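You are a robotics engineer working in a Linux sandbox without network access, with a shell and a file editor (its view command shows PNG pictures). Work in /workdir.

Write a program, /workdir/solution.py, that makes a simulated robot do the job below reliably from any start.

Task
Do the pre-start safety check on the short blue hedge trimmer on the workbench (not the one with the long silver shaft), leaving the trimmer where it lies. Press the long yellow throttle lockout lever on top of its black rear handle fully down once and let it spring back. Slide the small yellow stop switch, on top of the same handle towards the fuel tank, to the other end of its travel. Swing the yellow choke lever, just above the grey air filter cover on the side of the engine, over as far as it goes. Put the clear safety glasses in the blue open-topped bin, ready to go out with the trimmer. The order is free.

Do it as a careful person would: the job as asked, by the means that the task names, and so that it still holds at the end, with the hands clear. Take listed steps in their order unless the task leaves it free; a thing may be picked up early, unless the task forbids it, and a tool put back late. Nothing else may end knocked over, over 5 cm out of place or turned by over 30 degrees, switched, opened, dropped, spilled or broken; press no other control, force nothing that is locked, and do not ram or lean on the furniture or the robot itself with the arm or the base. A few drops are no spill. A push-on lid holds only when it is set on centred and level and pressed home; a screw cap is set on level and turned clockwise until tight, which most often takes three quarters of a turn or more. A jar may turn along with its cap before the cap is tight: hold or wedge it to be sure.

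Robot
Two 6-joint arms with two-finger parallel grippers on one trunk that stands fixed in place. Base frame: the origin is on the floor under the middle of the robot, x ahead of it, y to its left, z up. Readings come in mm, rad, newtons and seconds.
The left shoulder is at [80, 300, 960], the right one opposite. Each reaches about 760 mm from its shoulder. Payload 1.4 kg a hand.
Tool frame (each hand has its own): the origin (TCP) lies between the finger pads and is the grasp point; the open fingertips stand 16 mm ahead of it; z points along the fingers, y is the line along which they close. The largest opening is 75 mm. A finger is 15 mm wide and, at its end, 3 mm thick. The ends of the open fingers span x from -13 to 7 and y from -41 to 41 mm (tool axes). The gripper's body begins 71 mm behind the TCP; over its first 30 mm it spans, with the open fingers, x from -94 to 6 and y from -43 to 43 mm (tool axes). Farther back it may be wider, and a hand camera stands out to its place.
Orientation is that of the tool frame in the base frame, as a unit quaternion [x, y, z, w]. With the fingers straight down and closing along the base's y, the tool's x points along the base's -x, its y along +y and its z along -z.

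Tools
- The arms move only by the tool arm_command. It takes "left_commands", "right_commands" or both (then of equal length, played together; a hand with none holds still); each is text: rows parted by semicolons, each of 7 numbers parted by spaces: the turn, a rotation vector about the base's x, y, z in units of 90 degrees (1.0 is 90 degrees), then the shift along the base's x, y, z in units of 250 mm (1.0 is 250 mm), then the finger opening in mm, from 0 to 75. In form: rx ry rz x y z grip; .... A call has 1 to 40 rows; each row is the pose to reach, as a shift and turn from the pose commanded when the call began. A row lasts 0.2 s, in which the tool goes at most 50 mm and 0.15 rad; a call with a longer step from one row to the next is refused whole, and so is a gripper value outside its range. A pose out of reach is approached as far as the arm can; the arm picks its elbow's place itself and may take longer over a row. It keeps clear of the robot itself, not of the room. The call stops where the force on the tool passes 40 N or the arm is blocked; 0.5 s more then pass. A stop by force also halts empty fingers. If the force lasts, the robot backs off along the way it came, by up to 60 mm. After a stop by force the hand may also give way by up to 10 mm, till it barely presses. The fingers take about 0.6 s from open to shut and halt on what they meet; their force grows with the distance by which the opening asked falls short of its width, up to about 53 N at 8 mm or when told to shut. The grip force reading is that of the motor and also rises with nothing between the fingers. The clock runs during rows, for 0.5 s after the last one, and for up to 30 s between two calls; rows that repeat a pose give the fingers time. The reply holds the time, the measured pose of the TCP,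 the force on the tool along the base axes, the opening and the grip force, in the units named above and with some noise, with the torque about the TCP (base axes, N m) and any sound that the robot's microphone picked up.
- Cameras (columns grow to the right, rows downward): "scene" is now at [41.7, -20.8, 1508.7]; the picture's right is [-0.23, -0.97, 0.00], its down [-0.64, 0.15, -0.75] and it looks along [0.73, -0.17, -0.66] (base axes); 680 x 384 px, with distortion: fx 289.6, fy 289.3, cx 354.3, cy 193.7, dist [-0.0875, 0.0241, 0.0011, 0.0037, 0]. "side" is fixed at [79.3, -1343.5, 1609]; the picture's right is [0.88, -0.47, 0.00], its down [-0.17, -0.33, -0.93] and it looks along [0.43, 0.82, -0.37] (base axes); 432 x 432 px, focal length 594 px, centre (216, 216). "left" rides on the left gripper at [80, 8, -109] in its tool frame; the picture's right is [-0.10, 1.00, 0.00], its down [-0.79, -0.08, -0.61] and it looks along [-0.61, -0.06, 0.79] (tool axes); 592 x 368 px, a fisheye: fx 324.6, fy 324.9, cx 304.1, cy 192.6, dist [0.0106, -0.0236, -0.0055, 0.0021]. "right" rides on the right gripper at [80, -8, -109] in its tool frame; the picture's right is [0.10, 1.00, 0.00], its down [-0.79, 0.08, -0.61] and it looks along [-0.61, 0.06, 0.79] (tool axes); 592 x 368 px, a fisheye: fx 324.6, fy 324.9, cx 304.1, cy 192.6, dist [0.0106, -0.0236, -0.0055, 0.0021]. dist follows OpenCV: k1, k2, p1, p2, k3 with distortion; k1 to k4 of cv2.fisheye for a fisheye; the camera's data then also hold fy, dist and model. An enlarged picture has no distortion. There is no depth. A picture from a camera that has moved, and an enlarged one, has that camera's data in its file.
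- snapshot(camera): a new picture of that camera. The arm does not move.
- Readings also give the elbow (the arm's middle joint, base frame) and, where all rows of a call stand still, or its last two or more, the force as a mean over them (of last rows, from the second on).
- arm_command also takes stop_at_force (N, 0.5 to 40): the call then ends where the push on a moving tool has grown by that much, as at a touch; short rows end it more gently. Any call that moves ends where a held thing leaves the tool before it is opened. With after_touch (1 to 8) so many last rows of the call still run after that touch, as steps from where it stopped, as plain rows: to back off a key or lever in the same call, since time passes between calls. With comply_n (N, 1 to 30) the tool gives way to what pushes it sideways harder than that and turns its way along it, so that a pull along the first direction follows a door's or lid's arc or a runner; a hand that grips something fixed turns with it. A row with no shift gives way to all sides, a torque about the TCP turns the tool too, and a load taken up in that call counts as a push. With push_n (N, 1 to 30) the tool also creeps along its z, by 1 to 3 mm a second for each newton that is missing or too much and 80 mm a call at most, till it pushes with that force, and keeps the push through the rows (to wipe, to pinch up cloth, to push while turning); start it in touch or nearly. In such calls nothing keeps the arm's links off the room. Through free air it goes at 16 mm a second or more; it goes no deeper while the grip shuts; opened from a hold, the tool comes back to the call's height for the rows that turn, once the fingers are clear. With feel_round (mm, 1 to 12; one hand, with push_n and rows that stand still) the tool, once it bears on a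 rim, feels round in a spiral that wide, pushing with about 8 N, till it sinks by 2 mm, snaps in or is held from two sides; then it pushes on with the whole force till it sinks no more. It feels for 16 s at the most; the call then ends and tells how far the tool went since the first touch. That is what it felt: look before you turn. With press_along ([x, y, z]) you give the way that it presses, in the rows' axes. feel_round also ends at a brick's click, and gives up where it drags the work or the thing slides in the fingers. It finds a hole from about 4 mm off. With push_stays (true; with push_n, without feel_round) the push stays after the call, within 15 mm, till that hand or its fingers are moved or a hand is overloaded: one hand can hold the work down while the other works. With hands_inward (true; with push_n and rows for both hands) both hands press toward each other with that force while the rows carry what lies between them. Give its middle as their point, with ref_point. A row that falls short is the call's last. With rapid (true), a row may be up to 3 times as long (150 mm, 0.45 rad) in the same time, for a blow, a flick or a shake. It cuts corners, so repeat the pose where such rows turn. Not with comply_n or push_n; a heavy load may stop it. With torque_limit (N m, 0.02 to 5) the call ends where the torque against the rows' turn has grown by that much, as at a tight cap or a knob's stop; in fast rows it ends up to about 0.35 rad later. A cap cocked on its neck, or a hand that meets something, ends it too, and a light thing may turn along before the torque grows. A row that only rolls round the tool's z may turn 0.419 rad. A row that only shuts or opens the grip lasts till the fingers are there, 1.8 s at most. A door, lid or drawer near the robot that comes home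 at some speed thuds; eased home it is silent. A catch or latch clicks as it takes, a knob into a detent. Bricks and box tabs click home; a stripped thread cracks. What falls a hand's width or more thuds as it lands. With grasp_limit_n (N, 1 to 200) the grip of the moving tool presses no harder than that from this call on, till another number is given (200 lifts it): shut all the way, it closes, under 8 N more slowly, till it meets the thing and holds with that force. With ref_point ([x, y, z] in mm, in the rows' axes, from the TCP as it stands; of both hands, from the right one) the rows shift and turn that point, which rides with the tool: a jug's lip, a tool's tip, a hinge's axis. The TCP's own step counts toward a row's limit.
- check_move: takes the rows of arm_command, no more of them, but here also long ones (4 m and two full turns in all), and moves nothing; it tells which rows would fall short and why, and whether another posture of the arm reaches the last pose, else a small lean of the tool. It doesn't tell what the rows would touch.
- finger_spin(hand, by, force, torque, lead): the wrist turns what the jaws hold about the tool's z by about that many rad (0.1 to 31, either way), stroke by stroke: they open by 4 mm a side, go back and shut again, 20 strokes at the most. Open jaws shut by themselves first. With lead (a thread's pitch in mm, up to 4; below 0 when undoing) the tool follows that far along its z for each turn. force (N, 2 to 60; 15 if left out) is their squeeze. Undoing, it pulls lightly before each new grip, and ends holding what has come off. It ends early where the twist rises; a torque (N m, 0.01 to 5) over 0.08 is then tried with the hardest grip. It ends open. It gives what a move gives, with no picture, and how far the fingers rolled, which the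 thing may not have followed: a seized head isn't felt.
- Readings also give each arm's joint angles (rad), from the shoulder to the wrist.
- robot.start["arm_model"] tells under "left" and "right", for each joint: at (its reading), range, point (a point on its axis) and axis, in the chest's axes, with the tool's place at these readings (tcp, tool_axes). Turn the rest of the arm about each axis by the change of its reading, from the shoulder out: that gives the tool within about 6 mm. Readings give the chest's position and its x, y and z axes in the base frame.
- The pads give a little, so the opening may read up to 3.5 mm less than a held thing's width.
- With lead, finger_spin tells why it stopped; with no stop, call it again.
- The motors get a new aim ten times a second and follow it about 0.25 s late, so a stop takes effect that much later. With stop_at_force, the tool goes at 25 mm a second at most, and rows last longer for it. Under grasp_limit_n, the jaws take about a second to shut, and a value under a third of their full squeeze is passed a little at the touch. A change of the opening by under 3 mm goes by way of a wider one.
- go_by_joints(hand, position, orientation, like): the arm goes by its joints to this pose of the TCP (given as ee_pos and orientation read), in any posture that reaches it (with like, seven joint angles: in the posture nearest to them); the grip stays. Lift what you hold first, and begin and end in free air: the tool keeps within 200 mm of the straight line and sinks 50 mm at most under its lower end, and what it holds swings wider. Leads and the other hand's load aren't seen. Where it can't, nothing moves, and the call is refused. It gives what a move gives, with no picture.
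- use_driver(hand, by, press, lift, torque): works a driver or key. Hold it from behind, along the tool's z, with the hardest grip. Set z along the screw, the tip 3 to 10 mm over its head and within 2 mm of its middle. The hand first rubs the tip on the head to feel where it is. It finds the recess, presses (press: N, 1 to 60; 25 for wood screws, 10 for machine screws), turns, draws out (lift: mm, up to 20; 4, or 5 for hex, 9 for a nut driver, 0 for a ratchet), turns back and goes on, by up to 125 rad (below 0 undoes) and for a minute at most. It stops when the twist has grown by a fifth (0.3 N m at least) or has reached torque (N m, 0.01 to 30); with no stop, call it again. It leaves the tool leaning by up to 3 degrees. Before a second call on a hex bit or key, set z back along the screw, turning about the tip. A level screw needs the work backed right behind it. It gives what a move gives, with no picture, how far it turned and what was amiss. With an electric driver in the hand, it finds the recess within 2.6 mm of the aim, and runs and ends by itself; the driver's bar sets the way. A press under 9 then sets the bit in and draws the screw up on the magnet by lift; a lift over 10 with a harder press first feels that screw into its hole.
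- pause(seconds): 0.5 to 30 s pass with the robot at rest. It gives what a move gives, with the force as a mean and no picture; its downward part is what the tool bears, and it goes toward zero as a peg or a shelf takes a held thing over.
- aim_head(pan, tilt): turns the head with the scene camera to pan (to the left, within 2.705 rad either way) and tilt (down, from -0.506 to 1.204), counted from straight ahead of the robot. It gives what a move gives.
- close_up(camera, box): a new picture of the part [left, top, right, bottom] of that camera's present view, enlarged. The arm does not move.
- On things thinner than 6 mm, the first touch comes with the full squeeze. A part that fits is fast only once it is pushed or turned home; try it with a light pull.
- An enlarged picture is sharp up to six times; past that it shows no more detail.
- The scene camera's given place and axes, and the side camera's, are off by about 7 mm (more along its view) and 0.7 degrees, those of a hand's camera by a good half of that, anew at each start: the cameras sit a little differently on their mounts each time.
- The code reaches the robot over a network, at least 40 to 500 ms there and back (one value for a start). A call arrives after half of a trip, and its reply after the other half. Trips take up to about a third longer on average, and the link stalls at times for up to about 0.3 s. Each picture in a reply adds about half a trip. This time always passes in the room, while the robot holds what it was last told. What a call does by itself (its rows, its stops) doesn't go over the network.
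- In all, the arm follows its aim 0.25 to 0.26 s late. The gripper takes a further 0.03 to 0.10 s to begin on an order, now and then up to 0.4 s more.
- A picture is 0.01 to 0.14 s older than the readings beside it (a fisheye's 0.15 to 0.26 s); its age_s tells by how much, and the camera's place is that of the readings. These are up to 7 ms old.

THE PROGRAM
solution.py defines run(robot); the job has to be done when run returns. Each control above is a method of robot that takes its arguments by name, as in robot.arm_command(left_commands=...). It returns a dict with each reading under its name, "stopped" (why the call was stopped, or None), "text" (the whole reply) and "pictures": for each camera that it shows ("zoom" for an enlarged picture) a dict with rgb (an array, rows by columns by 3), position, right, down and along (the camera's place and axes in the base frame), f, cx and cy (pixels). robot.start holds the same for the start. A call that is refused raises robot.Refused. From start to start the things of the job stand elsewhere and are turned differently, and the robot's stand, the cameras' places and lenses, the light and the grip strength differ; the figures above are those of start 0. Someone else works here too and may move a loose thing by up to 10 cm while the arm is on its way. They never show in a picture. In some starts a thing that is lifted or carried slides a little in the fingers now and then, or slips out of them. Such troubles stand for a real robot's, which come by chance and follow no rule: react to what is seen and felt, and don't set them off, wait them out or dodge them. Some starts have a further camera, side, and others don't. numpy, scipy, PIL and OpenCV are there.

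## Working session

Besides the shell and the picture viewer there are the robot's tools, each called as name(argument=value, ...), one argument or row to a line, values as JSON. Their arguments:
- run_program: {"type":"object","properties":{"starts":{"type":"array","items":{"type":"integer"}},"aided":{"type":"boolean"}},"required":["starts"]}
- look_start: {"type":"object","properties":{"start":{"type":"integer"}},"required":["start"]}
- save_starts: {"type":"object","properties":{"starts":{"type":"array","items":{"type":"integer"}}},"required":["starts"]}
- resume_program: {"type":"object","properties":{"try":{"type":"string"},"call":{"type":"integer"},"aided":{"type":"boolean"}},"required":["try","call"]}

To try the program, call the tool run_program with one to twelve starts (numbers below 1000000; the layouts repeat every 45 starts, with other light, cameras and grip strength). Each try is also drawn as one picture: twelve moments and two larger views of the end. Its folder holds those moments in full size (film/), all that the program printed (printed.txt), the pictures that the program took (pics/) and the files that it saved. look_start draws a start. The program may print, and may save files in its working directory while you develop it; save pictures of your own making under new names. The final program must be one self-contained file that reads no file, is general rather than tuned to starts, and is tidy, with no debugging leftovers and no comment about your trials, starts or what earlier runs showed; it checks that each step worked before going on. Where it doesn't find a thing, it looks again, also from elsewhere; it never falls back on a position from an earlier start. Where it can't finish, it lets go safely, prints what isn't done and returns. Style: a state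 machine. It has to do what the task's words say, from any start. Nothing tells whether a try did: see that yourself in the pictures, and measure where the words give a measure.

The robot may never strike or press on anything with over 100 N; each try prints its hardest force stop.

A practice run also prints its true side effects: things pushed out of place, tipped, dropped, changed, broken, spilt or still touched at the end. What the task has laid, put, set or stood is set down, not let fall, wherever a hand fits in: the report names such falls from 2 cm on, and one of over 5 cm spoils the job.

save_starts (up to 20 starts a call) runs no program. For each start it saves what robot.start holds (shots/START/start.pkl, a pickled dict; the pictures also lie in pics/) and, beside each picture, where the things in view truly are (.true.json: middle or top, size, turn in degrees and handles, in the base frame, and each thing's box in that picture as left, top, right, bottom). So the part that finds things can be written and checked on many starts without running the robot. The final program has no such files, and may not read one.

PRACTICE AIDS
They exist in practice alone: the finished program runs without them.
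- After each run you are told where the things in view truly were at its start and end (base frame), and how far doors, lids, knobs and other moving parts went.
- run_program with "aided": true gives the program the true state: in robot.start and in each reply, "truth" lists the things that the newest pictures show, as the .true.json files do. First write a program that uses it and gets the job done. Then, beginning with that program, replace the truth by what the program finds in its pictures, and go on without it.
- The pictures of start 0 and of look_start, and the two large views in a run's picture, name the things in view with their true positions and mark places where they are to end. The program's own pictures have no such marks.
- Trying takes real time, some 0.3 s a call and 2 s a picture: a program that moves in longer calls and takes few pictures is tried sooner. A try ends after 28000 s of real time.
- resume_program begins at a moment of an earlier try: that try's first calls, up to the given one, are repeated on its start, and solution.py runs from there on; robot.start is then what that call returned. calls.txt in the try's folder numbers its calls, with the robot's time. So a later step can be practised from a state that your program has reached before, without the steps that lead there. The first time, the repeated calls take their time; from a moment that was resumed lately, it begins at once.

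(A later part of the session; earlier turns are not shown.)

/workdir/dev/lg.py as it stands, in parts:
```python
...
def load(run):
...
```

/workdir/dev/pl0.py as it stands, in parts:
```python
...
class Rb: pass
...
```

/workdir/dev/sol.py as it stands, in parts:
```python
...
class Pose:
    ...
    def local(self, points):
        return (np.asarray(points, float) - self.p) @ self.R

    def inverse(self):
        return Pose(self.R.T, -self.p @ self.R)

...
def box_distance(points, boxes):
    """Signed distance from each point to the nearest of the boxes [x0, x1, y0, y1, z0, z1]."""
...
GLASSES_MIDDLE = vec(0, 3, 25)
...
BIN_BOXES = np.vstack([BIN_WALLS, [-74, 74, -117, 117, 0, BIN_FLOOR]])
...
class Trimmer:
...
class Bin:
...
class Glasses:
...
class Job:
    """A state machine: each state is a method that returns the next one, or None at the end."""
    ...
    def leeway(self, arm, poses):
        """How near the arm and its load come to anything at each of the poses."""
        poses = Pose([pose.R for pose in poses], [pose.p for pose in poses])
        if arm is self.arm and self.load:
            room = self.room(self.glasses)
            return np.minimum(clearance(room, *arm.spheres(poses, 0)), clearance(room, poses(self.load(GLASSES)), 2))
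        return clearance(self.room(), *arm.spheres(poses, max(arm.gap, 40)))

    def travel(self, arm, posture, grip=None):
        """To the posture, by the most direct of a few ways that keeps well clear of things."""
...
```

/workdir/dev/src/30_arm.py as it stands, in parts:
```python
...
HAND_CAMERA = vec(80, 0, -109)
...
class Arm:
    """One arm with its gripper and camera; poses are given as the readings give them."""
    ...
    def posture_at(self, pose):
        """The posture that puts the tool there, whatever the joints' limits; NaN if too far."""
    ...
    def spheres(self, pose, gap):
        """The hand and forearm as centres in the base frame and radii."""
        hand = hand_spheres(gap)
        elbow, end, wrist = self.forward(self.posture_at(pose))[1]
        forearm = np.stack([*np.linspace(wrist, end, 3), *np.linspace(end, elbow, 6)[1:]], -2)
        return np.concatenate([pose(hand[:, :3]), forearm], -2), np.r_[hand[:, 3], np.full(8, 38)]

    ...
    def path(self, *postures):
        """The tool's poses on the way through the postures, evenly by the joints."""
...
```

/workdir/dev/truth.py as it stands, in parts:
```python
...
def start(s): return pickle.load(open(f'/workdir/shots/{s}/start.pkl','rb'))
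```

```bash
cd /workdir/dev; cat src/50_job.py src/90_dev.py; cat lg.py
```

```text
# ---------------------------------------------------------------- the job

def viewpoint(target, heading, rise, distance):
    """The tool's pose whose camera has the target just clear of the fingertips, seen from `rise` degrees."""
    axes = tool_axes(heading, rise + 20)
    eye = target - distance * tool_axes(heading, rise)[:, 2]
    return Pose(axes, eye - axes @ HAND_CAMERA)


class Job:
    """A state machine: each state is a method that returns the next one, or None at the end."""

    TASKS = {"glasses": "putting the safety glasses in the bin", "lever": "pressing the throttle lockout lever",
             "switch": "sliding the stop switch", "choke": "swinging the choke lever"}
    TRIES = 4

    def __init__(self, robot):
        self.robot = robot
        self.arms = [Arm(robot, side) for side in ("left", "right")]
        self.head = Head(robot)
        self.things = self.trimmer, self.bin, self.glasses = Trimmer(), Bin(), Glasses()
        self.rng = np.random.default_rng(0)
        self.todo, self.undone = list(self.TASKS), []
        self.failures = collections.Counter()
        self.sighted = {}       # where the head found each thing
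        self.arm = None         # the arm at work
        self.load = None        # the glasses' pose in its tool frame, while it holds them
        self.taken_at = None    # where it picked them up
        self.release = None     # where in the bin's frame it is to let them go

    # ---- states

    def stow(self):
        self.trimmer.pose = self.trimmer.guess(self.head.view)
        for arm in self.arms:
            x, y, z = arm.pose.p
            arm.move(Pose(arm.pose.R, [x - 15, y, max(z, BENCH_Z + 90)]))
            arm.play(arm.path((arm.posture_at(arm.pose)[0], *FOLDED)))
        return self.survey

    def survey(self):
        self.arm = None
        for arm in self.arms:
            self.clear_view(arm)
        self.head.face(self.work_area().mean(0))
        for thing in self.things if "glasses" in self.todo else [self.trimmer]:
            views = self.close_views() if thing is self.glasses else self.wide_views()
            if not any(thing.search(view, self.head) for view in views):
                raise Trouble(f"the {thing.name} could not be found")
            self.sighted[thing] = thing.pose
        return self.next_task

    def next_task(self):
        states = {"glasses": self.pick_glasses, "lever": self.press_lever,
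                  "switch": self.slide_switch, "choke": self.swing_choke}
        return states[self.todo[0]] if self.todo else self.finish

    def pick_glasses(self):
        glasses = self.glasses
        arm = self.take_up(min(self.arms, key=lambda arm: norm(self.bin.pose.p - arm.base)))
        hand, load, self.release = plan_transfer(arm, self.room(glasses), glasses.pose, self.bin.pose, self.rng)
        self.travel(arm, arm.posture_at(glasses.pose @ hand.backed(75)), PINCH_GAP)
        self.look(glasses, hand.p, 24)
        self.bring(glasses, hand.backed(35), vec(3, 3, 3))
        self.bring(glasses, hand, vec(2.5, 2.5, 2.5), step=10)
        arm.set_fingers(0, 15)
        note("gap", arm.gap)  #DEV
        arm.trail, self.load, self.taken_at = [], load, arm.pose
        arm.move(arm.raised(arm.pose, 55), step=15)
        self.check_load(arm.look())
        return self.place_glasses

    def place_glasses(self):
        arm, bin_ = self.arm, self.bin

        def goal(height):
            return arm.raised(bin_.pose @ self.release, height)

        def replan(size):
            room = [(bin_.pose, np.vstack([BIN_BOXES, GROUND])), (self.trimmer.pose, TRIMMER_BOXES)]
            self.release, cost = improve_placing(arm, room, bin_.pose, self.release, self.load, self.rng,
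                                                 np.geomspace(size, 0.1, 10))
            note("replan", round(cost), describe(arm, room, bin_.pose, bin_.pose, self.load.inverse(), self.load, self.release))  #DEV

        replan(0.7)
        self.travel(arm, arm.posture_at(goal(150)))
        view = arm.look()
        self.check_load(view)
        if not bin_.track(view, BIN_MIDDLE, 30):
            raise Trouble("the bin was not recognised from the hand")
        replan(0.4)
        arm.move(goal(145), step=20)
        for height in (70, 20):
            arm.mark()
            arm.move(goal(height), step=15)
            view = arm.look()
            self.check_load(view)
            bin_.track(view, BIN_MIDDLE)
            replan(0.15)
        arm.mark()
        arm.move(goal(0), step=8)
        note("release", (self.release.p - bin_.pose.local(arm.pose.p)).round(1)); view = arm.look(); bin_.track(view, BIN_MIDDLE); note([(t["centre"], t.get("tilt"), t.get("foot_top_z")) for t in LAST["truth"] if t["name"] == "safety glasses"])  #DEV
        arm.set_fingers(RELEASE_GAP)
        self.load, self.glasses.pose = None, None
        arm.retrace()
        view = arm.look(); bin_.track(view, BIN_MIDDLE)  #DEV
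        return self.task_done

    def press_lever(self):
        arm = self.approach("lever", LEVER_GAP)
        arm.set_fingers(0, 12)
        pressed = self.state_of("lever")
        note("gap", arm.gap, pressed)  #DEV
        arm.set_fingers(LEVER_GAP)
        arm.retrace()
        note(self.state_of("lever"))  #DEV
        return self.task_done

    def slide_switch(self):
        arm = self.approach("switch", SWITCH_GAP)
        arm.set_fingers(0, 10)
        note("gap", arm.gap)  #DEV
        arm.set_fingers(SWITCH_GAP - 6)
        arm.retrace()
        self.trimmer.states["switch"] = self.state_of("switch")
        if self.trimmer.states["switch"] < 0.9:
            raise Trouble("the switch did not go all the way")
        return self.task_done

    def swing_choke(self):
        arm, trimmer = self.approach("choke", CHOKE_GAP), self.trimmer
        start = arm.pose
        pushes = np.cumsum([(0, 38, 2)] + [(-3, 2, 0)] * 7, 0) @ trimmer.pose.R.T
        arm.move(*[start.shifted(push) for push in pushes], step=3, hold=2)
        note(self.state_of("choke"))  #DEV
        arm.retrace()
        trimmer.states["choke"] = self.state_of("choke")
        if trimmer.states["choke"] < 0.93:
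            raise Trouble("the choke did not go all the way")
        return self.task_done

    def task_done(self):
        note("DONE", self.todo[0])  #DEV
        self.todo.pop(0)
        return self.next_task

    def recover(self):
        """Lets go safely, then tries the task afresh or gives it up."""
        if self.arm:
            self.arm.retrace()
        if self.load:
            self.put_back()
        return self.survey if self.todo else self.finish

    def finish(self):
        if self.arm:
            self.travel(self.arm, self.arm.rests[0])
        return None

    # ---- looking round

    def work_area(self):
        """Points round the trimmer and what lies near it, which the head should be able to see."""
        return self.trimmer.pose(grid_of([-200, 0], np.linspace(-650, 200, 8), [40]))

    def wide_views(self):
        yield self.head.view
        for heading in (0, -45, 45, -80, 80):
            yield self.head.face(turn("z", heading) @ [650, 0, BENCH_Z])

    def close_views(self):
        """Enlarged views of the bench, starting from between the trimmer and the bin."""
        middle = (self.trimmer.pose.p + self.bin.pose.p) / 2 - 120 * self.trimmer.pose.R[:, 0]
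        for offset in sorted(grid_of([0, 250], span(700, 350), [0]), key=norm):
            yield self.head.zoom(middle + self.trimmer.pose.R @ offset, 620)

    # ---- moving about

    def room(self, *without):
        return [BENCH] + [(thing.pose, thing.boxes) for thing in self.things
                          if thing.pose and thing not in without]

    def leeway(self, arm, poses):
        """How near the arm and its load come to anything at each of the poses."""
        poses = Pose([pose.R for pose in poses], [pose.p for pose in poses])
        if arm is self.arm and self.load:
            room = self.room(self.glasses)
            return np.minimum(clearance(room, *arm.spheres(poses, 0)), clearance(room, poses(self.load(GLASSES)), 2))
        return clearance(self.room(), *arm.spheres(poses, max(arm.gap, 40)))

    def travel(self, arm, posture, grip=None):
        """To the posture, by the most direct of a few ways that keeps well clear of things."""
        ends = np.array([arm.posture_at(arm.pose), posture], float)
        ways = [[posture]] + [[*(ends - np.outer(lifts, np.eye(6)[1])), posture]
                              for lifts in sorted(grid_of([0, 8, 16, 28], [0, 8, 16, 28]), key=sum)[1:]]
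        if not self.load:
            ways += [[(ends[1, 0], *FOLDED), posture], [*[(swing, *FOLDED) for swing in ends[:, 0]], posture]]
        enough = min(30 if self.load else 60, self.leeway(arm, [arm.pose, arm.forward(ends[1])[0]]).min() - 2)
        best, most = None, -np.inf
        for way in ways:
            path = arm.path(*way)
            leeway = self.leeway(arm, path).min()
            if leeway > most:
                best, most = path, leeway
            if most >= enough:
                break
        if most < enough: note("tight travel", round(most), round(enough))  #DEV
        arm.play(best, grip)

    def clear_view(self, arm):
        """Rests the arm where it hides least of the work from the head."""
        sights = np.linspace(self.head.view.eye, self.work_area(), 25)

        def hiding(posture):
            pose, joints = arm.forward(vec(*posture))
            links = np.vstack([np.linspace(arm.base, joints[0], 4), arm.spheres(pose, 0)[0][::3]])
            return self.leeway(arm, [pose])[0] < 50, (norm(sights[:, :, None] - links).min((0, 2)) < 90).sum()

        self.travel(arm, min(arm.rests, key=hiding))

    def take_up(self, arm):
        """Makes this the arm at work and folds the other one aside."""
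        if arm is not self.arm:
            other, = set(self.arms) - {arm}
            self.travel(other, other.rests[0])
            self.arm = arm
            ARM[0] = arm  #DEV
        if arm.camera_shift is None:
            self.calibrate(arm)
        return arm

    def calibrate(self, arm):
        """Holds the open hand up against the ceiling to find where its camera sits."""
        for swing in (0, 25, -25):
            self.travel(arm, (self.trimmer.pose.yaw + swing, *RAISED), 75)
            picture = self.robot.close_up(camera=arm.side, box=[174, 20, 434, 280])["pictures"]["zoom"]
            shift = camera_shift(View(picture), arm.pose, arm.gap)
            if shift is not None and norm(shift) < 20:
                arm.camera_shift = shift
                note("shift", arm.side, shift.round(1))  #DEV
                return
        raise Trouble(f"the {arm.side} camera does not show the fingertips")

    # ---- working by the hand's camera

    def look(self, thing, target, reach=0, **options):
        view = self.arm.look()
        if not thing.track(view, target, reach, **options):
            raise Trouble(f"the {thing.name} could not be recognised from the hand")
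        return view

    def bring(self, thing, goal, tolerance, step=15):
        """Brings the hand to a pose in the thing's frame, correcting by sight."""
        arm, strain = self.arm, np.zeros(3)

        def error(pose):
            return goal(TIP) - thing.pose.local(pose(TIP))

        arm.mark()
        for attempt in range(15):
            before = norm(error(arm.pose))
            pose = arm.pointing_at(thing.pose(goal(TIP)))
            if attempt == 0 or (np.abs(error(pose)) > 0.8 * tolerance).any():
                pose = thing.pose @ goal
            arm.move(pose, step=step)
            strain = strain + error(arm.pose) if norm(error(arm.pose)) > 0.7 * before else np.zeros(3)
            if attempt > 2: note("   err", error(arm.pose).round(1))  #DEV
            if norm(strain) > 14:
                break
            if attempt % 3 == 2 or (np.abs(error(arm.pose)) < 0.8 * tolerance).all():
                self.look(thing, goal(TIP))
                if (np.abs(error(arm.pose)) < tolerance).all():
                    return
        raise Trouble(f"the hand could not be lined up with the {thing.name}")

    def approach(self, control, grip):
        """Takes the arm that reaches the control best along its route; returns that arm."""
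        trimmer, (route_of, skews) = self.trimmer, ROUTES[control]

        def comfort(option):
            arm, skew = option
            ease = min(arm.ease(self.sighted[trimmer] @ pose) for pose, _ in route_of(skew))
            return min(ease, 12) - abs(skew) / 3 + (arm is self.arm)

        arm, skew = max(itertools.product(self.arms, skews), key=comfort)
        note(control, arm.side, skew, round(comfort((arm, skew))))  #DEV
        route = route_of(skew)
        target = route[-1][0](TIP)
        if self.take_up(arm) and norm(arm.pose.p - trimmer.pose(target)) > 160:
            self.size_up(target * [1, 0.75, 0.85], grip)
        self.travel(arm, arm.posture_at(trimmer.pose @ route[0][0]), grip)
        self.look(trimmer, target, 15)
        for pose, tolerance in route[1:]:
            self.bring(trimmer, pose, tolerance, step=max(6, min(15, norm(trimmer.pose(pose.p) - arm.pose.p) / 3)))
        return arm

    def size_up(self, target, grip):
        """Looks at this point of the trimmer from a safe distance."""
        arm, self.trimmer.pose = self.arm, self.sighted[self.trimmer]
        point = self.trimmer.pose(target)
        for rise, distance in itertools.product((20, 10, 30), (330, 380, 290, 450)):
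            pose = viewpoint(point, bearing(point - arm.base), rise, distance)
            if arm.ease(pose) > 8 and self.leeway(arm, [pose])[0] > 50:
                self.travel(arm, arm.posture_at(pose), grip)
                self.look(self.trimmer, target, 45)
                return
        raise Trouble("there is no place to look at the trimmer from")

    def state_of(self, control):
        view = self.look(self.trimmer, PARTS[control][0].mean(0), 8, moving=control)
        return self.trimmer.state_of(view, control)

    def check_load(self, view):
        self.glasses.pose = self.arm.pose @ self.load
        if not self.glasses.track_held(view, self.arm.pose):
            raise Trouble("the glasses are not seen in the fingers")
        self.load = self.arm.pose.inverse() @ self.glasses.pose

    def put_back(self):
        arm = self.arm
        self.travel(arm, arm.posture_at(arm.raised(self.taken_at, 55)))
        arm.move(arm.raised(self.taken_at, 3), step=10)
        arm.set_fingers(PINCH_GAP)
        self.load = None
        arm.move(arm.raised(arm.pose, 70), step=15)


def run(robot):
    job = Job(robot)
    state = job.stow
    while state:
        try:
            state = state()
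        except (Trouble, robot.Refused) as trouble:
            print("TROUBLE", trouble)
            job.failures[job.todo[0]] += 1
            if job.failures[job.todo[0]] >= 2:
                job.undone.append(job.todo.pop(0))
            state = job.recover
    print(job.undone)
import pickle  #DEV
LOG = []; LAST = {}; ARM = [None]  #DEV
def note(*a): print(*a)  #DEV
def TRUE():  #DEV
    return {t["name"].split()[-2]: t.get("now") for t in LAST.get("truth", []) if t["name"].split()[-2] in ("lockout", "stop", "choke", "throttle")}  #DEV
def describe(arm, room, G, B, hand, load, rel):  #DEV
    pts = rel(load(GLASSES)); lean = np.degrees(norm(rotvec_of((hand @ load).R)))  #DEV
    return f"x={hand.p[0]:.0f} lean={lean:.0f} q={arm.posture_at(G @ hand).round().astype(int).tolist()} -> fall={rel(load(GLASSES_MIDDLE))[2] - 28:.0f} low={pts[:, 2].min() - 3:.0f} tilt={np.degrees(np.arccos((rel @ load).R[2, 2])):.0f} clear={clearance(room, *arm.spheres(B @ rel, RELEASE_GAP)):.0f} q={arm.posture_at(B @ rel).round().astype(int).tolist()}"  #DEV
def log(thing, view, pose, text, found, **more):  #DEV
    arm = ARM[0] if view.fisheye else None; extra = ""  #DEV
    if arm and thing.pose is not None:  #DEV
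        d = thing.pose.inverse() @ pose; tip = pose.local(arm.pose(TIP))  #DEV
        extra = f"j={norm(d(tip) - tip):.0f}/{np.degrees(norm(rotvec_of(d.R))):.0f} tip={tip.round().astype(int)} gap={arm.gap:.0f}"  #DEV
    else: extra = f"{pose.p.round().astype(int)} {pose.yaw:.0f}"  #DEV
    print(f" L{len(LOG)} {thing.name[0]} {text}{'' if found else ' LOST'} {extra}", *(TRUE().values() if thing.name == 'trimmer' else ()))  #DEV
    LOG.append(dict(name=thing.name, view={k: (v.astype(np.uint8) if k == 'rgb' else v) for k, v in view.__dict__.items() if 'edges' not in k}, pose=(pose.R, pose.p), prior=thing.pose and (thing.pose.R, thing.pose.p), tool=arm and (arm.pose.R, arm.pose.p), gap=arm and arm.gap, states=dict(getattr(thing, 'states', {})), truth=LAST.get("truth"), found=found, **more))  #DEV
    with open("log.pkl", "ab") as f: pickle.dump(LOG[-1], f)  #DEV
from ov import *
import pickle,sys
def load(run):
    L=[]
    with open(f'/workdir/runs/{run}/log.pkl','rb') as f:
        while True:
            try: L.append(pickle.load(f))
            except EOFError: break
    if isinstance(L[0],list): L=L[0]
    for d in L:
        v=View.__new__(View); v.__dict__.update(d['view']); v.rgb=v.rgb.astype(np.float32); d['v']=v; d['P']=Pose(*d['pose']); d['T']=d['tool'] and Pose(*d['tool'])
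        d['tr']={t['name'].replace('short hedge trimmer ',''):t for t in d.get('truth') or [] if isinstance(t,dict)}
    return L
def picture(d,k=1,P=None):
    v=d['v']; P=P or d['P']; n=d.get('name','trimmer')
    if n=='trimmer': im=draw(v,P,None,d['states'],k=k)
    elif n=='bin': im=draw(v,P,bin_cues(v,P,4),k=k,extra=[(P(bin_outline(v,P)[0]),(255,0,0))])
    else: im=draw(v,P,k=k,extra=[(P(GLASSES_LINES),(255,0,0))])
    b=cv2.resize(v.blind,None,fx=k,fy=k); im[cv2.morphologyEx(b,cv2.MORPH_GRADIENT,np.ones((2,2)))>0]=(0,255,255)
    return im[::-1,::-1].copy() if v.fisheye else im
if __name__=='__main__':
    L=load(sys.argv[1]); ims=[]
    for i in map(int,sys.argv[2:]):
        im=picture(L[i]); cv2.putText(im,str(i),(5,20),0,.7,(255,255,0),2); ims.append(im)
    sheet(ims,3)
```

```bash
cd /workdir; ls runs | tail -5; ls runs/024_start2; cat runs/024_start2/printed.txt | cut -c1-260 | head -80; sed -n 1,45p runs/024_start2/calls.txt | cut -c1-200
```

```text
020_start2
021_start2
022_start2
023_start2
024_start2
calls.txt
film
film.png
log.pkl
pics
printed.txt
solution.py
 L0 t 119/122 [678 165 914] 0 -0.0 -0.0 0.0
 L1 b 0.82 [ 593 -410  919] -39
 L2 g 0.95 [ 535 -128  915] 94
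 L3 g 0.96 [ 535 -129  914] 93
shift right [ 5.7  1.7 -3.1]
plan 1187 10 [4, 4, 6, 4, 10, 19] x=-44 lean=0 q=[7, 32, 76, 44, -35, -46] -> fall=-1 low=2 tilt=7 clear=15 q=[-24, 39, 64, 44, -35, -50]
 L4 g 0.85 j=10/3 tip=[-88  27  72] gap=24
 L5 g 0.85 j=4/1 tip=[-65  -1  42] gap=24
 L6 g 0.84 j=1/0 tip=[-60   1  43] gap=24
 L7 g 0.82 j=2/0 tip=[-39 -11  20] gap=24
gap 4.8
 L8 g 0.67 j=2/6 tip=[-38 -12  20] gap=5
replan 0 x=-44 lean=0 q=[-1, 39, 62, 58, 40, 55] -> fall=-0 low=2 tilt=6 clear=15 q=[-24, 40, 63, 44, -35, -49]
 L9 g 0.60 j=2/2 tip=[-39 -12  19] gap=5
 L10 b 0.22 LOST j=28/6 tip=[ -1 -48 139] gap=5
TROUBLE the bin was not recognised from the hand
 L11 t 114/118 [677 165 915] 0 -0.0 -0.0 0.0
 L12 b 0.90 [ 632 -479  921] -46
 L13 g 0.93 [ 538 -122  914] 84
 L14 g 0.93 [ 540 -122  912] 83
plan 864 8 [4, 4, 2, 7, 16, 28] x=-29 lean=0 q=[9, 34, 71, 46, -36, -48] -> fall=-0 low=2 tilt=12 clear=15 q=[-28, 57, 34, 51, -34, -49]
 L15 g 0.78 j=10/3 tip=[-78   6  65] gap=24
 L16 g 0.67 j=2/2 tip=[-46 -12  42] gap=24
 L17 g 0.69 j=8/2 tip=[-29 -19  20] gap=24
 L18 g 0.60 j=8/3 tip=[-15 -19  24] gap=24
   err [-0.8  2.  -1.4]
   err [ 0.4 -2.   0.2]
   err [ 0.2  1.4 -2.4]
 L19 g 0.67 j=1/1 tip=[-22 -18  21] gap=24
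   err [ 0.5 -1.9 -1.3]
 L20 g 0.61 j=1/1 tip=[-24 -15  20] gap=24
gap 4.4
 L21 g 0.88 j=5/5 tip=[-24 -16  14] gap=4
replan 0 x=-29 lean=0 q=[-11, 56, 34, 62, 30, 42] -> fall=-1 low=2 tilt=11 clear=17 q=[-27, 57, 32, 54, -26, -43]
 L22 g 0.67 j=2/4 tip=[-26 -15  13] gap=4
 L23 b 0.75 j=8/4 tip=[ 25 -55 157] gap=4
solution.py:1459: RuntimeWarning: invalid value encountered in cast
  return f"x={hand.p[0]:.0f} lean={lean:.0f} q={arm.posture_at(G @ hand).round().astype(int).tolist()} -> fall={rel(load(GLASSES_MIDDLE))[2] - 28:.0f} low={pts[:, 2].min() - 3:.0f} tilt={np.degrees(np.arccos((rel @ load).R[2, 2])):.0f} clear={clearance(room, *
replan 0 x=-31 lean=0 q=[-10, -9223372036854775808, -9223372036854775808, -9223372036854775808, 32, 45] -> fall=-0 low=2 tilt=9 clear=17 q=[-25, 53, 40, 46, -22, -39]
 L24 g 0.65 j=3/0 tip=[-24 -16  15] gap=4
 L25 b 0.70 j=5/1 tip=[ 31 -37  95] gap=4
replan 0 x=-30 lean=0 q=[-10, -9223372036854775808, -9223372036854775808, -9223372036854775808, 31, 45] -> fall=-0 low=2 tilt=8 clear=14 q=[-26, 51, 45, 41, -23, -35]
 L26 g 0.26 LOST j=4/2 tip=[-21 -16  12] gap=4
 L27 g held 0.64 j=28/13 tip=[-33 -15  41] gap=4
 L28 b 0.53 j=10/2 tip=[ 42 -31  36] gap=4
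replan 2 x=-37 lean=0 q=[-9, -9223372036854775808, -9223372036854775808, -9223372036854775808, 34, 43] -> fall=1 low=1 tilt=2 clear=18 q=[-26, 52, 37, 52, -18, -39]
release [-2.   0.  -1.7]
 L29 b 0.74 j=12/2 tip=[ 31 -62  41] gap=4
[([630.0, -510.0, 960.0], 12, [930.0, 990.0])]
 L30 b 0.93 j=3/2 tip=[ 17 -32 182] gap=16
DONE glasses
lever left 0 12
shift left [-2.1  4.5  3.8]
 L31 t 98/111 j=20/2 tip=[-185  114  186] gap=62 -0.0 -0.0 0.0 -0.0
 L32 t 50/55 j=7/2 tip=[-70 145 108] gap=62 -0.0 -0.0 0.0 -0.0
 L33 t 44/48 j=4/1 tip=[-27 146 110] gap=62 -0.0 -0.0 0.0 -0.0
 L34 t 42/46 j=1/0 tip=[-27 148 111] gap=62 -0.0 -0.0 0.0 -0.0
 L35 t 33/35 j=1/0 tip=[  1 149 112] gap=62 -0.0 -0.0 0.0 -0.0
 L36 t 26/28 j=1/0 tip=[  3 149 107] gap=36 9.0 -0.0 0.0 -0.0
lever 0 0 0 0 0 0 0 0 0 0 0
gap 35.6 0.0
 L37 t 38/41 j=5/1 tip=[-69 145 106] gap=62 -0.0 0.0 0.0 -0.0
lever 10 14 9 4 1 1 0 0 0 0 0
0.1
DONE lever
switch left 0 13
 L38 t 76/80 j=3/2 tip=[-64  68 162] gap=42 -0.0 0.0 0.0 -0.0
 L39 t 48/56 j=5/0 tip=[  3  68 151] gap=42 -0.0 0.0 0.0 -0.0
 L40 t 46/51 j=1/0 tip=[  4  71 153] gap=42 -0.0 0.0 0.0 -0.0
 L41 t 44/49 j=1/0 tip=[  3  73 138] gap=42 -0.0 0.0 0.0 -0.0
gap 18.3
 L42 t 69/73 j=4/0 tip=[-63  68 164] gap=36 -0.0 11.0 0.0 -0.0
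switch 0 0 0 0 0 1 1 2 2 3 5
DONE switch
choke left 0 13
 L43 t 102/110 j=19/2 tip=[-242  -26  220] gap=75 -0.0 11.0 0.0 -0.0
 L44 t 71/76 j=7/1 tip=[-143 -110  172] gap=75 -0.0 11.0 0.0 -0.0
 L45 t 65/72 j=4/0 tip=[ -99 -112  154] gap=75 -0.0 11.0 0.0 -0.0
 L46 t 64/74 j=0/0 tip=[ -99 -108  155] gap=75 -0.0 11.0 0.0 -0.0
 L47 t 60/66 j=0/0 tip=[ -84 -110  147] gap=75 -0.0 11.0 0.0 -0.0
1 1.9 s arm_command
2 3.9 s arm_command
3 5.6 s arm_command
4 7.8 s arm_command
5 10.9 s arm_command
6 14.1 s arm_command
7 15.5 s aim_head
8 15.8 s snapshot
9 16.6 s close_up
10 17.8 s close_up
11 18.4 s close_up
12 20.4 s close_up
13 21.8 s arm_command
14 26.1 s arm_command
15 26.4 s close_up
16 33.4 s arm_command
17 33.7 s snapshot
18 35.7 s arm_command
19 36.0 s snapshot
20 37.4 s arm_command
21 37.7 s snapshot
22 39.6 s arm_command
23 39.9 s snapshot
24 42.8 s arm_command
25 44.4 s arm_command
26 44.8 s snapshot
27 48.0 s arm_command
28 48.4 s snapshot
29 51.2 s arm_command
30 53.1 s arm_command
31 55.0 s arm_command
32 56.9 s arm_command
33 58.1 s arm_command
34 63.8 s arm_command
35 65.1 s aim_head
36 65.5 s snapshot
37 66.2 s close_up
38 67.5 s close_up
39 68.0 s close_up
40 70.1 s close_up
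41 71.5 s arm_command
42 79.3 s arm_command
43 79.7 s snapshot
44 81.5 s arm_command
45 81.8 s snapshot
```

```bash
cd /workdir/dev; cat ov.py; cat pl1.py; cat lay.py; cat truth.py | head -50; python3 lay.py
```

```text
from sol import *
from PIL import Image
def draw(view,pose,cues=None,states=None,k=2,rot=False,extra=()):
    im=cv2.resize(view.rgb.astype(np.uint8),None,fx=k,fy=k,interpolation=cv2.INTER_CUBIC)
    def dot(p,c,r=1):
        if np.abs(p).max()<1e4: cv2.circle(im,tuple(((p+.5)*k-.5).round().astype(int).tolist()),r,c,-1)
    if states is not None:
        for n,(c,r) in PARTS.items():
            P,N=outline(view,pose,part_pose(n,states.get(n,0))(c))
            for p in view.project(pose(P))+N*(r*view.pixels_per_mm(pose(P)))[:,None]: dot(p,(255,0,255))
        for p in view.project(pose(SCREWS[:,:3])): dot(p,(255,0,0),2)
    if cues is not None and len(cues):
        for c in cues:
            p=view.project(pose(c[:3])); q=p+c[3:5]*(c[5]-p@c[3:5]); cv2.line(im,tuple(((p+.5)*k-.5).round().astype(int).tolist()),tuple(((q+.5)*k-.5).round().astype(int).tolist()),(0,255,0),1); dot(p,(0,255,0))
    for P,c in extra:
        for p in view.project(P): dot(p,c)
    return im[::-1,::-1] if rot else im
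def sheet(ims,cols,path='/workdir/dev/v.png',scale=1):
    h=max(i.shape[0] for i in ims); w=max(i.shape[1] for i in ims); W=np.zeros((h*((len(ims)+cols-1)//cols),w*cols,3),np.uint8)
    for i,m in enumerate(ims): W[(i//cols)*h:(i//cols)*h+m.shape[0],(i%cols)*w:(i%cols)*w+m.shape[1]]=m
    if scale!=1: W=cv2.resize(W,None,fx=scale,fy=scale,interpolation=cv2.INTER_AREA)
    Image.fromarray(W).save(path); print(W.shape)
from pl0 import tr,Rb,tp,time,sys
from sol import *
for s in map(int,sys.argv[1:]) if sys.argv[1:] else range(45):
    t0=time.time(); T=tr.truth(s); r=Rb(); r.start=tr.start(s); o,R,yaw=tr.frame(T); P=Pose(R,o); G=tp(T['safety glasses']); B=tp(T['parts bin'])
    print(s,end=' ')
    try: plan_transfer(Arm(r,'right'),[BENCH,(P,TRIMMER_BOXES),(B,BIN_BOXES)],G,B,np.random.default_rng(0))
    except Trouble as e: print(e)
    if sys.argv[1:]: print(round(time.time()-t0,1))
from pl0 import *
for s in range(45):
    T=tr.truth(s); o,R,yaw=tr.frame(T); P=Pose(R,o); G=tp(T['safety glasses']); B=tp(T['parts bin']); st=tr.start(s)
    g=P.inverse()@G; b=P.inverse()@B; base=vec(60,-300,0)
    print(s,'T',o[:2].round(),round(yaw),'| G',G.p[:2].round(),round(G.yaw),'r',round(norm((G.p-base)[:2])),'rel',round(G.yaw-bearing(G.p-base)),'| B',B.p[:2].round(),round(B.yaw),'r',round(norm((B.p-base)[:2])),'rel',round(B.yaw-bearing(B.p-base)),'| inT',g.p[:2].round(),b.p[:2].round(), 'side' in st['pictures'])
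import pickle,json,numpy as np,glob
def truth(s):
    T={}
    for f in glob.glob(f'/workdir/shots/{s}/pics/*.true.json'):
        for t in json.load(open(f))['things']: T[t['name'].replace('short hedge trimmer ','')]=t
    return T
def frame(T):
    c=T['choke lever']; l=T['throttle lockout lever']
    ax=-np.array(l['axis']); yaw=np.arctan2(ax[1],ax[0])
    R=np.array([[np.cos(yaw),-np.sin(yaw),0],[np.sin(yaw),np.cos(yaw),0],[0,0,1]])
    o=np.array(l['pivot'])-R@np.array([0,105,126])
    return o,R,np.degrees(yaw)
def start(s): return pickle.load(open(f'/workdir/shots/{s}/start.pkl','rb'))
0 T [690.  54.] 0 | G [ 502. -185.] 76 r 457 rel 61 | B [ 656. -563.] -96 r 651 rel -72 | inT [-188. -239.] [ -34. -617.] True
1 T [690. 140.] 0 | G [ 547. -215.] -177 r 494 rel -187 | B [ 610. -404.] 38 r 560 rel 49 | inT [-143. -355.] [ -80. -544.] True
2 T [690. 170.] 0 | G [ 541. -123.] 93 r 513 rel 73 | B [ 599. -405.] -40 r 549 rel -29 | inT [-149. -293.] [ -91. -575.] True
3 T [590. 201.] 0 | G [ 431. -153.] 175 r 399 rel 153 | B [ 494. -311.] -108 r 434 rel -107 | inT [-159. -354.] [ -96. -512.] True
4 T [690. 210.] 0 | G [528. -68.] -103 r 522 rel -129 | B [ 614. -343.] 124 r 556 rel 128 | inT [-162. -278.] [ -76. -553.] True
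5 T [590.  32.] 0 | G [ 410. -226.] -67 r 358 rel -79 | B [ 545. -572.] -12 r 556 rel 17 | inT [-180. -258.] [ -45. -604.] True
6 T [690. 187.] 0 | G [515. -66.] -65 r 512 rel -92 | B [ 646. -426.] 63 r 599 rel 75 | inT [-175. -253.] [ -44. -613.] True
7 T [740.  69.] 0 | G [ 588. -116.] 86 r 559 rel 67 | B [ 626. -400.] -49 r 575 rel -39 | inT [-152. -185.] [-114. -469.] True
8 T [590. 165.] 0 | G [ 412. -128.] 61 r 392 rel 35 | B [ 621. -302.] 151 r 561 rel 151 | inT [-178. -293.] [  31. -467.] True
9 T [690. 125.] 0 | G [498. -90.] 74 r 486 rel 48 | B [ 673. -403.] -71 r 622 rel -61 | inT [-192. -215.] [ -17. -528.] True
10 T [690. 145.] 0 | G [ 567. -247.] -171 r 510 rel -177 | B [ 699. -420.] -110 r 650 rel -99 | inT [-123. -392.] [   9. -565.] True
11 T [590. 122.] 0 | G [ 460. -188.] -90 r 415 rel -106 | B [ 519. -402.] -92 r 470 rel -79 | inT [-130. -310.] [ -71. -524.] True
12 T [640.  -1.] 0 | G [ 502. -357.] 174 r 446 rel 181 | B [ 548. -526.] 180 r 538 rel 205 | inT [-138. -356.] [ -92. -525.] True
13 T [690. 153.] 0 | G [ 561. -157.] -90 r 521 rel -106 | B [ 598. -358.] 114 r 541 rel 120 | inT [-129. -310.] [ -92. -511.] True
14 T [590.  24.] 0 | G [ 389. -211.] -91 r 341 rel -106 | B [ 489. -496.] -113 r 472 rel -88 | inT [-201. -235.] [-101. -520.] True
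15 T [ 580. -537.] -45 | G [ 300. -580.] 23 r 369 rel 72 | B [ 167. -877.] 112 r 587 rel 191 | inT [-168. -228.] [ -52. -532.] True
16 T [540.  94.] 0 | G [ 411. -216.] -90 r 361 rel -103 | B [ 533. -445.] -116 r 495 rel -99 | inT [-129. -310.] [  -7. -539.] True
17 T [590. 106.] 0 | G [ 431. -154.] 89 r 399 rel 68 | B [ 542. -413.] -99 r 495 rel -86 | inT [-159. -260.] [ -48. -519.] True
18 T [627. 380.] 0 | G [498.  70.] -90 r 573 rel -130 | B [ 638. -194.] -146 r 588 rel -156 | inT [-129. -310.] [  11. -574.] True
19 T [540. 130.] 0 | G [ 384. -192.] 83 r 342 rel 65 | B [ 554. -453.] 168 r 517 rel 185 | inT [-156. -322.] [  14. -583.] True
20 T [590.  37.] 0 | G [ 418. -156.] -69 r 386 rel -91 | B [ 545. -547.] 158 r 544 rel 185 | inT [-172. -193.] [ -45. -584.] True
21 T [590.  37.] 0 | G [ 428. -244.] -92 r 372 rel -101 | B [ 480. -533.] -166 r 480 rel -137 | inT [-162. -281.] [-110. -570.] True
22 T [590.  63.] 0 | G [ 461. -247.] -90 r 404 rel -98 | B [ 471. -534.] -43 r 473 rel -13 | inT [-129. -310.] [-119. -597.] True
23 T [740. 158.] 0 | G [ 552. -105.] 73 r 529 rel 51 | B [ 773. -396.] 109 r 719 rel 117 | inT [-188. -263.] [  33. -554.] True
24 T [690. 123.] 0 | G [ 494. -108.] -97 r 475 rel -121 | B [ 714. -461.] -15 r 674 rel -1 | inT [-196. -231.] [  24. -584.] True
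25 T [549. 130.] 0 | G [ 420. -180.] -90 r 379 rel -108 | B [ 617. -391.] 39 r 564 rel 48 | inT [-129. -310.] [  68. -521.] True
26 T [590.  84.] 0 | G [413. -95.] 59 r 408 rel 29 | B [ 576. -458.] -84 r 540 rel -67 | inT [-177. -179.] [ -14. -542.] True
27 T [590. 149.] 0 | G [ 413. -141.] -73 r 387 rel -97 | B [ 525. -398.] -94 r 475 rel -82 | inT [-177. -290.] [ -65. -547.] True
28 T [740. 197.] 0 | G [ 566. -120.] -116 r 537 rel -136 | B [ 727. -383.] 157 r 672 rel 164 | inT [-174. -317.] [ -13. -580.] True
29 T [640. 217.] 0 | G [486. -69.] -96 r 485 rel -124 | B [ 609. -337.] 46 r 550 rel 50 | inT [-154. -286.] [ -31. -554.] True
30 T [690. 241.] 0 | G [513. -75.] 61 r 506 rel 35 | B [ 703. -361.] -156 r 646 rel -151 | inT [-177. -316.] [  13. -602.] True
31 T [740.   3.] 0 | G [ 557. -389.] -103 r 505 rel -93 | B [ 734. -474.] -173 r 696 rel -159 | inT [-183. -392.] [  -6. -477.] True
32 T [690. 227.] 0 | G [512. -67.] 121 r 509 rel 94 | B [ 668. -340.] 61 r 609 rel 65 | inT [-178. -294.] [ -22. -567.] True
33 T [640. 204.] 0 | G [ 463. -117.] -113 r 443 rel -137 | B [ 607. -318.] 95 r 547 rel 97 | inT [-177. -321.] [ -33. -522.] True
34 T [640.  33.] 0 | G [ 457. -208.] 86 r 408 rel 73 | B [ 559. -546.] -138 r 556 rel -112 | inT [-183. -241.] [ -81. -579.] True
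35 T [590. 145.] 0 | G [426. -73.] -110 r 431 rel -142 | B [ 587. -408.] 154 r 538 rel 166 | inT [-164. -218.] [  -3. -553.] True
36 T [740. 198.] 0 | G [549.  10.] 103 r 579 rel 71 | B [ 751. -378.] -146 r 695 rel -140 | inT [-191. -188.] [  11. -576.] True
37 T [590. 217.] 0 | G [429. -16.] -80 r 466 rel -118 | B [ 525. -313.] 53 r 465 rel 55 | inT [-161. -233.] [ -65. -530.] True
38 T [525. 180.] 0 | G [ 435. -178.] -5 r 394 rel -23 | B [ 535. -354.] 88 r 478 rel 94 | inT [ -90. -358.] [  10. -534.] True
39 T [640. 217.] 0 | G [511. -93.] -90 r 496 rel -115 | B [ 603. -340.] 52 r 544 rel 56 | inT [-129. -310.] [ -37. -557.] True
40 T [590. 218.] 0 | G [ 564. -145.] -179 r 527 rel -196 | B [ 579. -320.] -60 r 519 rel -58 | inT [ -26. -363.] [ -11. -538.] True
41 T [540. 203.] 0 | G [349. -97.] 92 r 353 rel 57 | B [ 569. -373.] 50 r 514 rel 58 | inT [-191. -300.] [  29. -576.] True
42 T [590.  66.] 0 | G [ 427. -208.] -96 r 378 rel -110 | B [ 487. -484.] -115 r 465 rel -92 | inT [-163. -274.] [-103. -550.] True
43 T [690. 161.] 0 | G [513. -92.] 112 r 498 rel 87 | B [ 668. -405.] -42 r 617 rel -32 | inT [-177. -253.] [ -22. -566.] True
44 T [733. 180.] 0 | G [ 711. -202.] -169 r 658 rel -178 | B [ 716. -388.] 6 r 662 rel 14 | inT [ -22. -382.] [ -17. -568.] True
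```

```bash
cd /workdir/dev; cat > c1.py <<'E'
from lg import *
from pl0 import tr,Rb,tp
L=load('024_start2')
r=Rb(); r.start=tr.start(2); arm=Arm(r,'right')
for i in range(4,11):
    d=L[i]; t=d['tr']; print(i,d['name'],d['T'].p.round(),arm.posture_at(d['T']).round(), {k:(v.get('centre'),v.get('yaw',v.get('turn'))) for k,v in t.items() if k in('parts bin','safety glasses')})
print(L[8]['tr'].get('parts bin'))
B=L[1]['P']; arm.pose=L[8]['T']; path=arm.path(arm.posture_at(L[9]['T']))
for p in [arm.pose]+path:
    c,rr=arm.spheres(p,0); g=box_distance(B.local(c),BIN_BOXES)-rr; k=g.argmin()
    print(p.p.round(),round(g.min()),k,B.local(c[k]).round(), 'cam',B.local(p(HAND_CAMERA)).round())
E
python3 c1.py; ls ../runs/024_start2/film; ls ../runs/024_start2/pics | head -40
```

```text
4 glasses [ 515. -217. 1009.] [  1.  26.  72.  58. -39. -53.] {'safety glasses': ([541.0, -123.0, 941.0], 93.0), 'parts bin': ([599.0, -405.0, 982.0], -40.0)}
5 glasses [ 541. -190.  980.] [  4.  29.  74.  46. -37. -45.] {'safety glasses': ([541.0, -123.0, 941.0], 93.0), 'parts bin': ([599.0, -405.0, 982.0], -40.0)}
6 glasses [ 538. -185.  981.] [  4.  30.  74.  47. -39. -45.] {'safety glasses': ([541.0, -123.0, 941.0], 93.0), 'parts bin': ([599.0, -405.0, 982.0], -40.0)}
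7 glasses [ 549. -160.  959.] [  7.  33.  74.  42. -37. -42.] {'safety glasses': ([541.0, -123.0, 941.0], 93.0), 'parts bin': ([599.0, -405.0, 982.0], -40.0)}
8 glasses [ 547. -161. 1012.] [  7.  26.  74.  42. -36. -42.] {'safety glasses': ([542.0, -122.0, 994.0], 87.0), 'parts bin': ([599.0, -405.0, 982.0], -40.0)}
9 glasses [ 566. -452. 1099.] [-24.  24.  63.  44. -36. -49.] {'safety glasses': ([584.0, -414.0, 1078.0], 60.0), 'parts bin': ([639.0, -474.0, 982.0], -46.0)}
10 bin [ 566. -452. 1099.] [-24.  24.  63.  44. -36. -49.] {'safety glasses': ([584.0, -414.0, 1078.0], 60.0), 'parts bin': ([639.0, -474.0, 982.0], -46.0)}
{'name': 'parts bin', 'centre': [599.0, -405.0, 982.0], 'size': [150.0, 235.0, 125.0], 'yaw': -40.0, 'tilt': 0, 'foot_top_z': [920.0, 1045.0], 'handles': [[526.0, -493.0, 985.0]]}
[ 547. -161. 1012.] 72 32 [-160.  106.  156.] cam [-174.   28.   98.]
[ 558. -192. 1021.] 54 38 [-154.    8.  108.] cam [-154.   10.  106.]
[ 567. -223. 1031.] 35 38 [-135.  -12.  116.] cam [-135.   -9.  114.]
[ 573. -255. 1040.] 17 38 [-117.  -32.  124.] cam [-117.  -30.  122.]
[ 578. -288. 1050.] 2 38 [-101.  -55.  132.] cam [-100.  -52.  130.]
[ 580. -321. 1059.] -6 38 [-86. -78. 140.] cam [-85. -76. 138.]
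[ 580. -354. 1069.] -2 38 [ -73. -103.  148.] cam [ -72. -101.  146.]
[ 578. -387. 1079.] 8 38 [ -61. -129.  156.] cam [ -60. -127.  155.]
[ 573. -420. 1089.] 31 38 [ -51. -156.  165.] cam [ -50. -154.  163.]
[ 566. -452. 1099.] 59 38 [ -43. -183.  173.] cam [ -42. -181.  171.]
00_0s.png
01_16s.png
02_40s.png
03_57s.png
04_71s.png
05_90s.png
06_103s.png
07_126s.png
08_155s.png
09_181s.png
10_210s.png
11_247s.png
000_left.json
000_left.png
000_right.json
000_right.png
000_scene.json
000_scene.png
000_side.json
000_side.png
010_scene.json
010_scene.png
011_zoom.json
011_zoom.png
012_zoom.json
012_zoom.png
013_zoom.json
013_zoom.png
014_zoom.json
014_zoom.png
018_zoom.json
018_zoom.png
021_right.json
021_right.png
023_right.json
023_right.png
025_right.json
025_right.png
028_right.json
028_right.png
031_right.json
031_right.png
034_right.json
034_right.png
045_scene.json
045_scene.png
046_zoom.json
046_zoom.png
047_zoom.json
047_zoom.png
048_zoom.json
048_zoom.png
```

```bash
cd /workdir/dev; cat >> c1.py <<'E'
print('----')
job=Job.__new__(Job); job.arms=[arm]; job.things=job.trimmer,job.bin,job.glasses=Trimmer(),Bin(),Glasses(); job.trimmer.pose=L[0]['P']; job.bin.pose=B; job.glasses.pose=L[8]['P']; job.arm=arm; job.load=L[8]['T'].inverse()@L[8]['P']
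def play(path,grip):
    Bt=tp(L[8]['tr']['parts bin'])
    for p in path:
        c,rr=arm.spheres(p,0); g=box_distance(B.local(c),BIN_BOXES)-rr; k=g.argmin()
        print(p.p.round(),round(g.min()),k,B.local(c[k]).round(), 'cam',B.local(p(HAND_CAMERA)).round(), Bt.local(p(HAND_CAMERA)).round(), job.leeway(arm,[p]).round())
arm.play=play
job.travel(arm,arm.posture_at(L[9]['T']))
for i in (7,8,9): print(L[i]['T'](GLASSES_MIDDLE*0).round(), (L[i]['P'](GLASSES_MIDDLE)).round(), L[i]['tr']['safety glasses']['centre'])
E
python3 c1.py | sed -n '/----/,$p'
```

```text
----
[ 558. -192. 1021.] 54 38 [-154.    8.  108.] cam [-154.   10.  106.] [-152.    3.  108.] [-10.]
[ 567. -223. 1031.] 35 38 [-135.  -12.  116.] cam [-135.   -9.  114.] [-133.  -16.  116.] [6.]
[ 573. -255. 1040.] 17 38 [-117.  -32.  124.] cam [-117.  -30.  122.] [-114.  -37.  124.] [17.]
[ 578. -288. 1050.] 2 38 [-101.  -55.  132.] cam [-100.  -52.  130.] [-97. -59. 132.] [2.]
[ 580. -321. 1059.] -6 38 [-86. -78. 140.] cam [-85. -76. 138.] [-82. -82. 140.] [-6.]
[ 580. -354. 1069.] -2 38 [ -73. -103.  148.] cam [ -72. -101.  146.] [ -68. -107.  149.] [-2.]
[ 578. -387. 1079.] 8 38 [ -61. -129.  156.] cam [ -60. -127.  155.] [ -56. -132.  157.] [7.]
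[ 573. -420. 1089.] 31 38 [ -51. -156.  165.] cam [ -50. -154.  163.] [ -45. -159.  166.] [11.]
[ 566. -452. 1099.] 59 38 [ -43. -183.  173.] cam [ -42. -181.  171.] [ -37. -186.  175.] [32.]
[ 549. -160.  959.] [ 537. -115.  950.] [541.0, -123.0, 941.0]
[ 547. -161. 1012.] [ 538. -116. 1003.] [542.0, -122.0, 994.0]
[ 566. -452. 1099.] [ 583. -409. 1087.] [584.0, -414.0, 1078.0]
```

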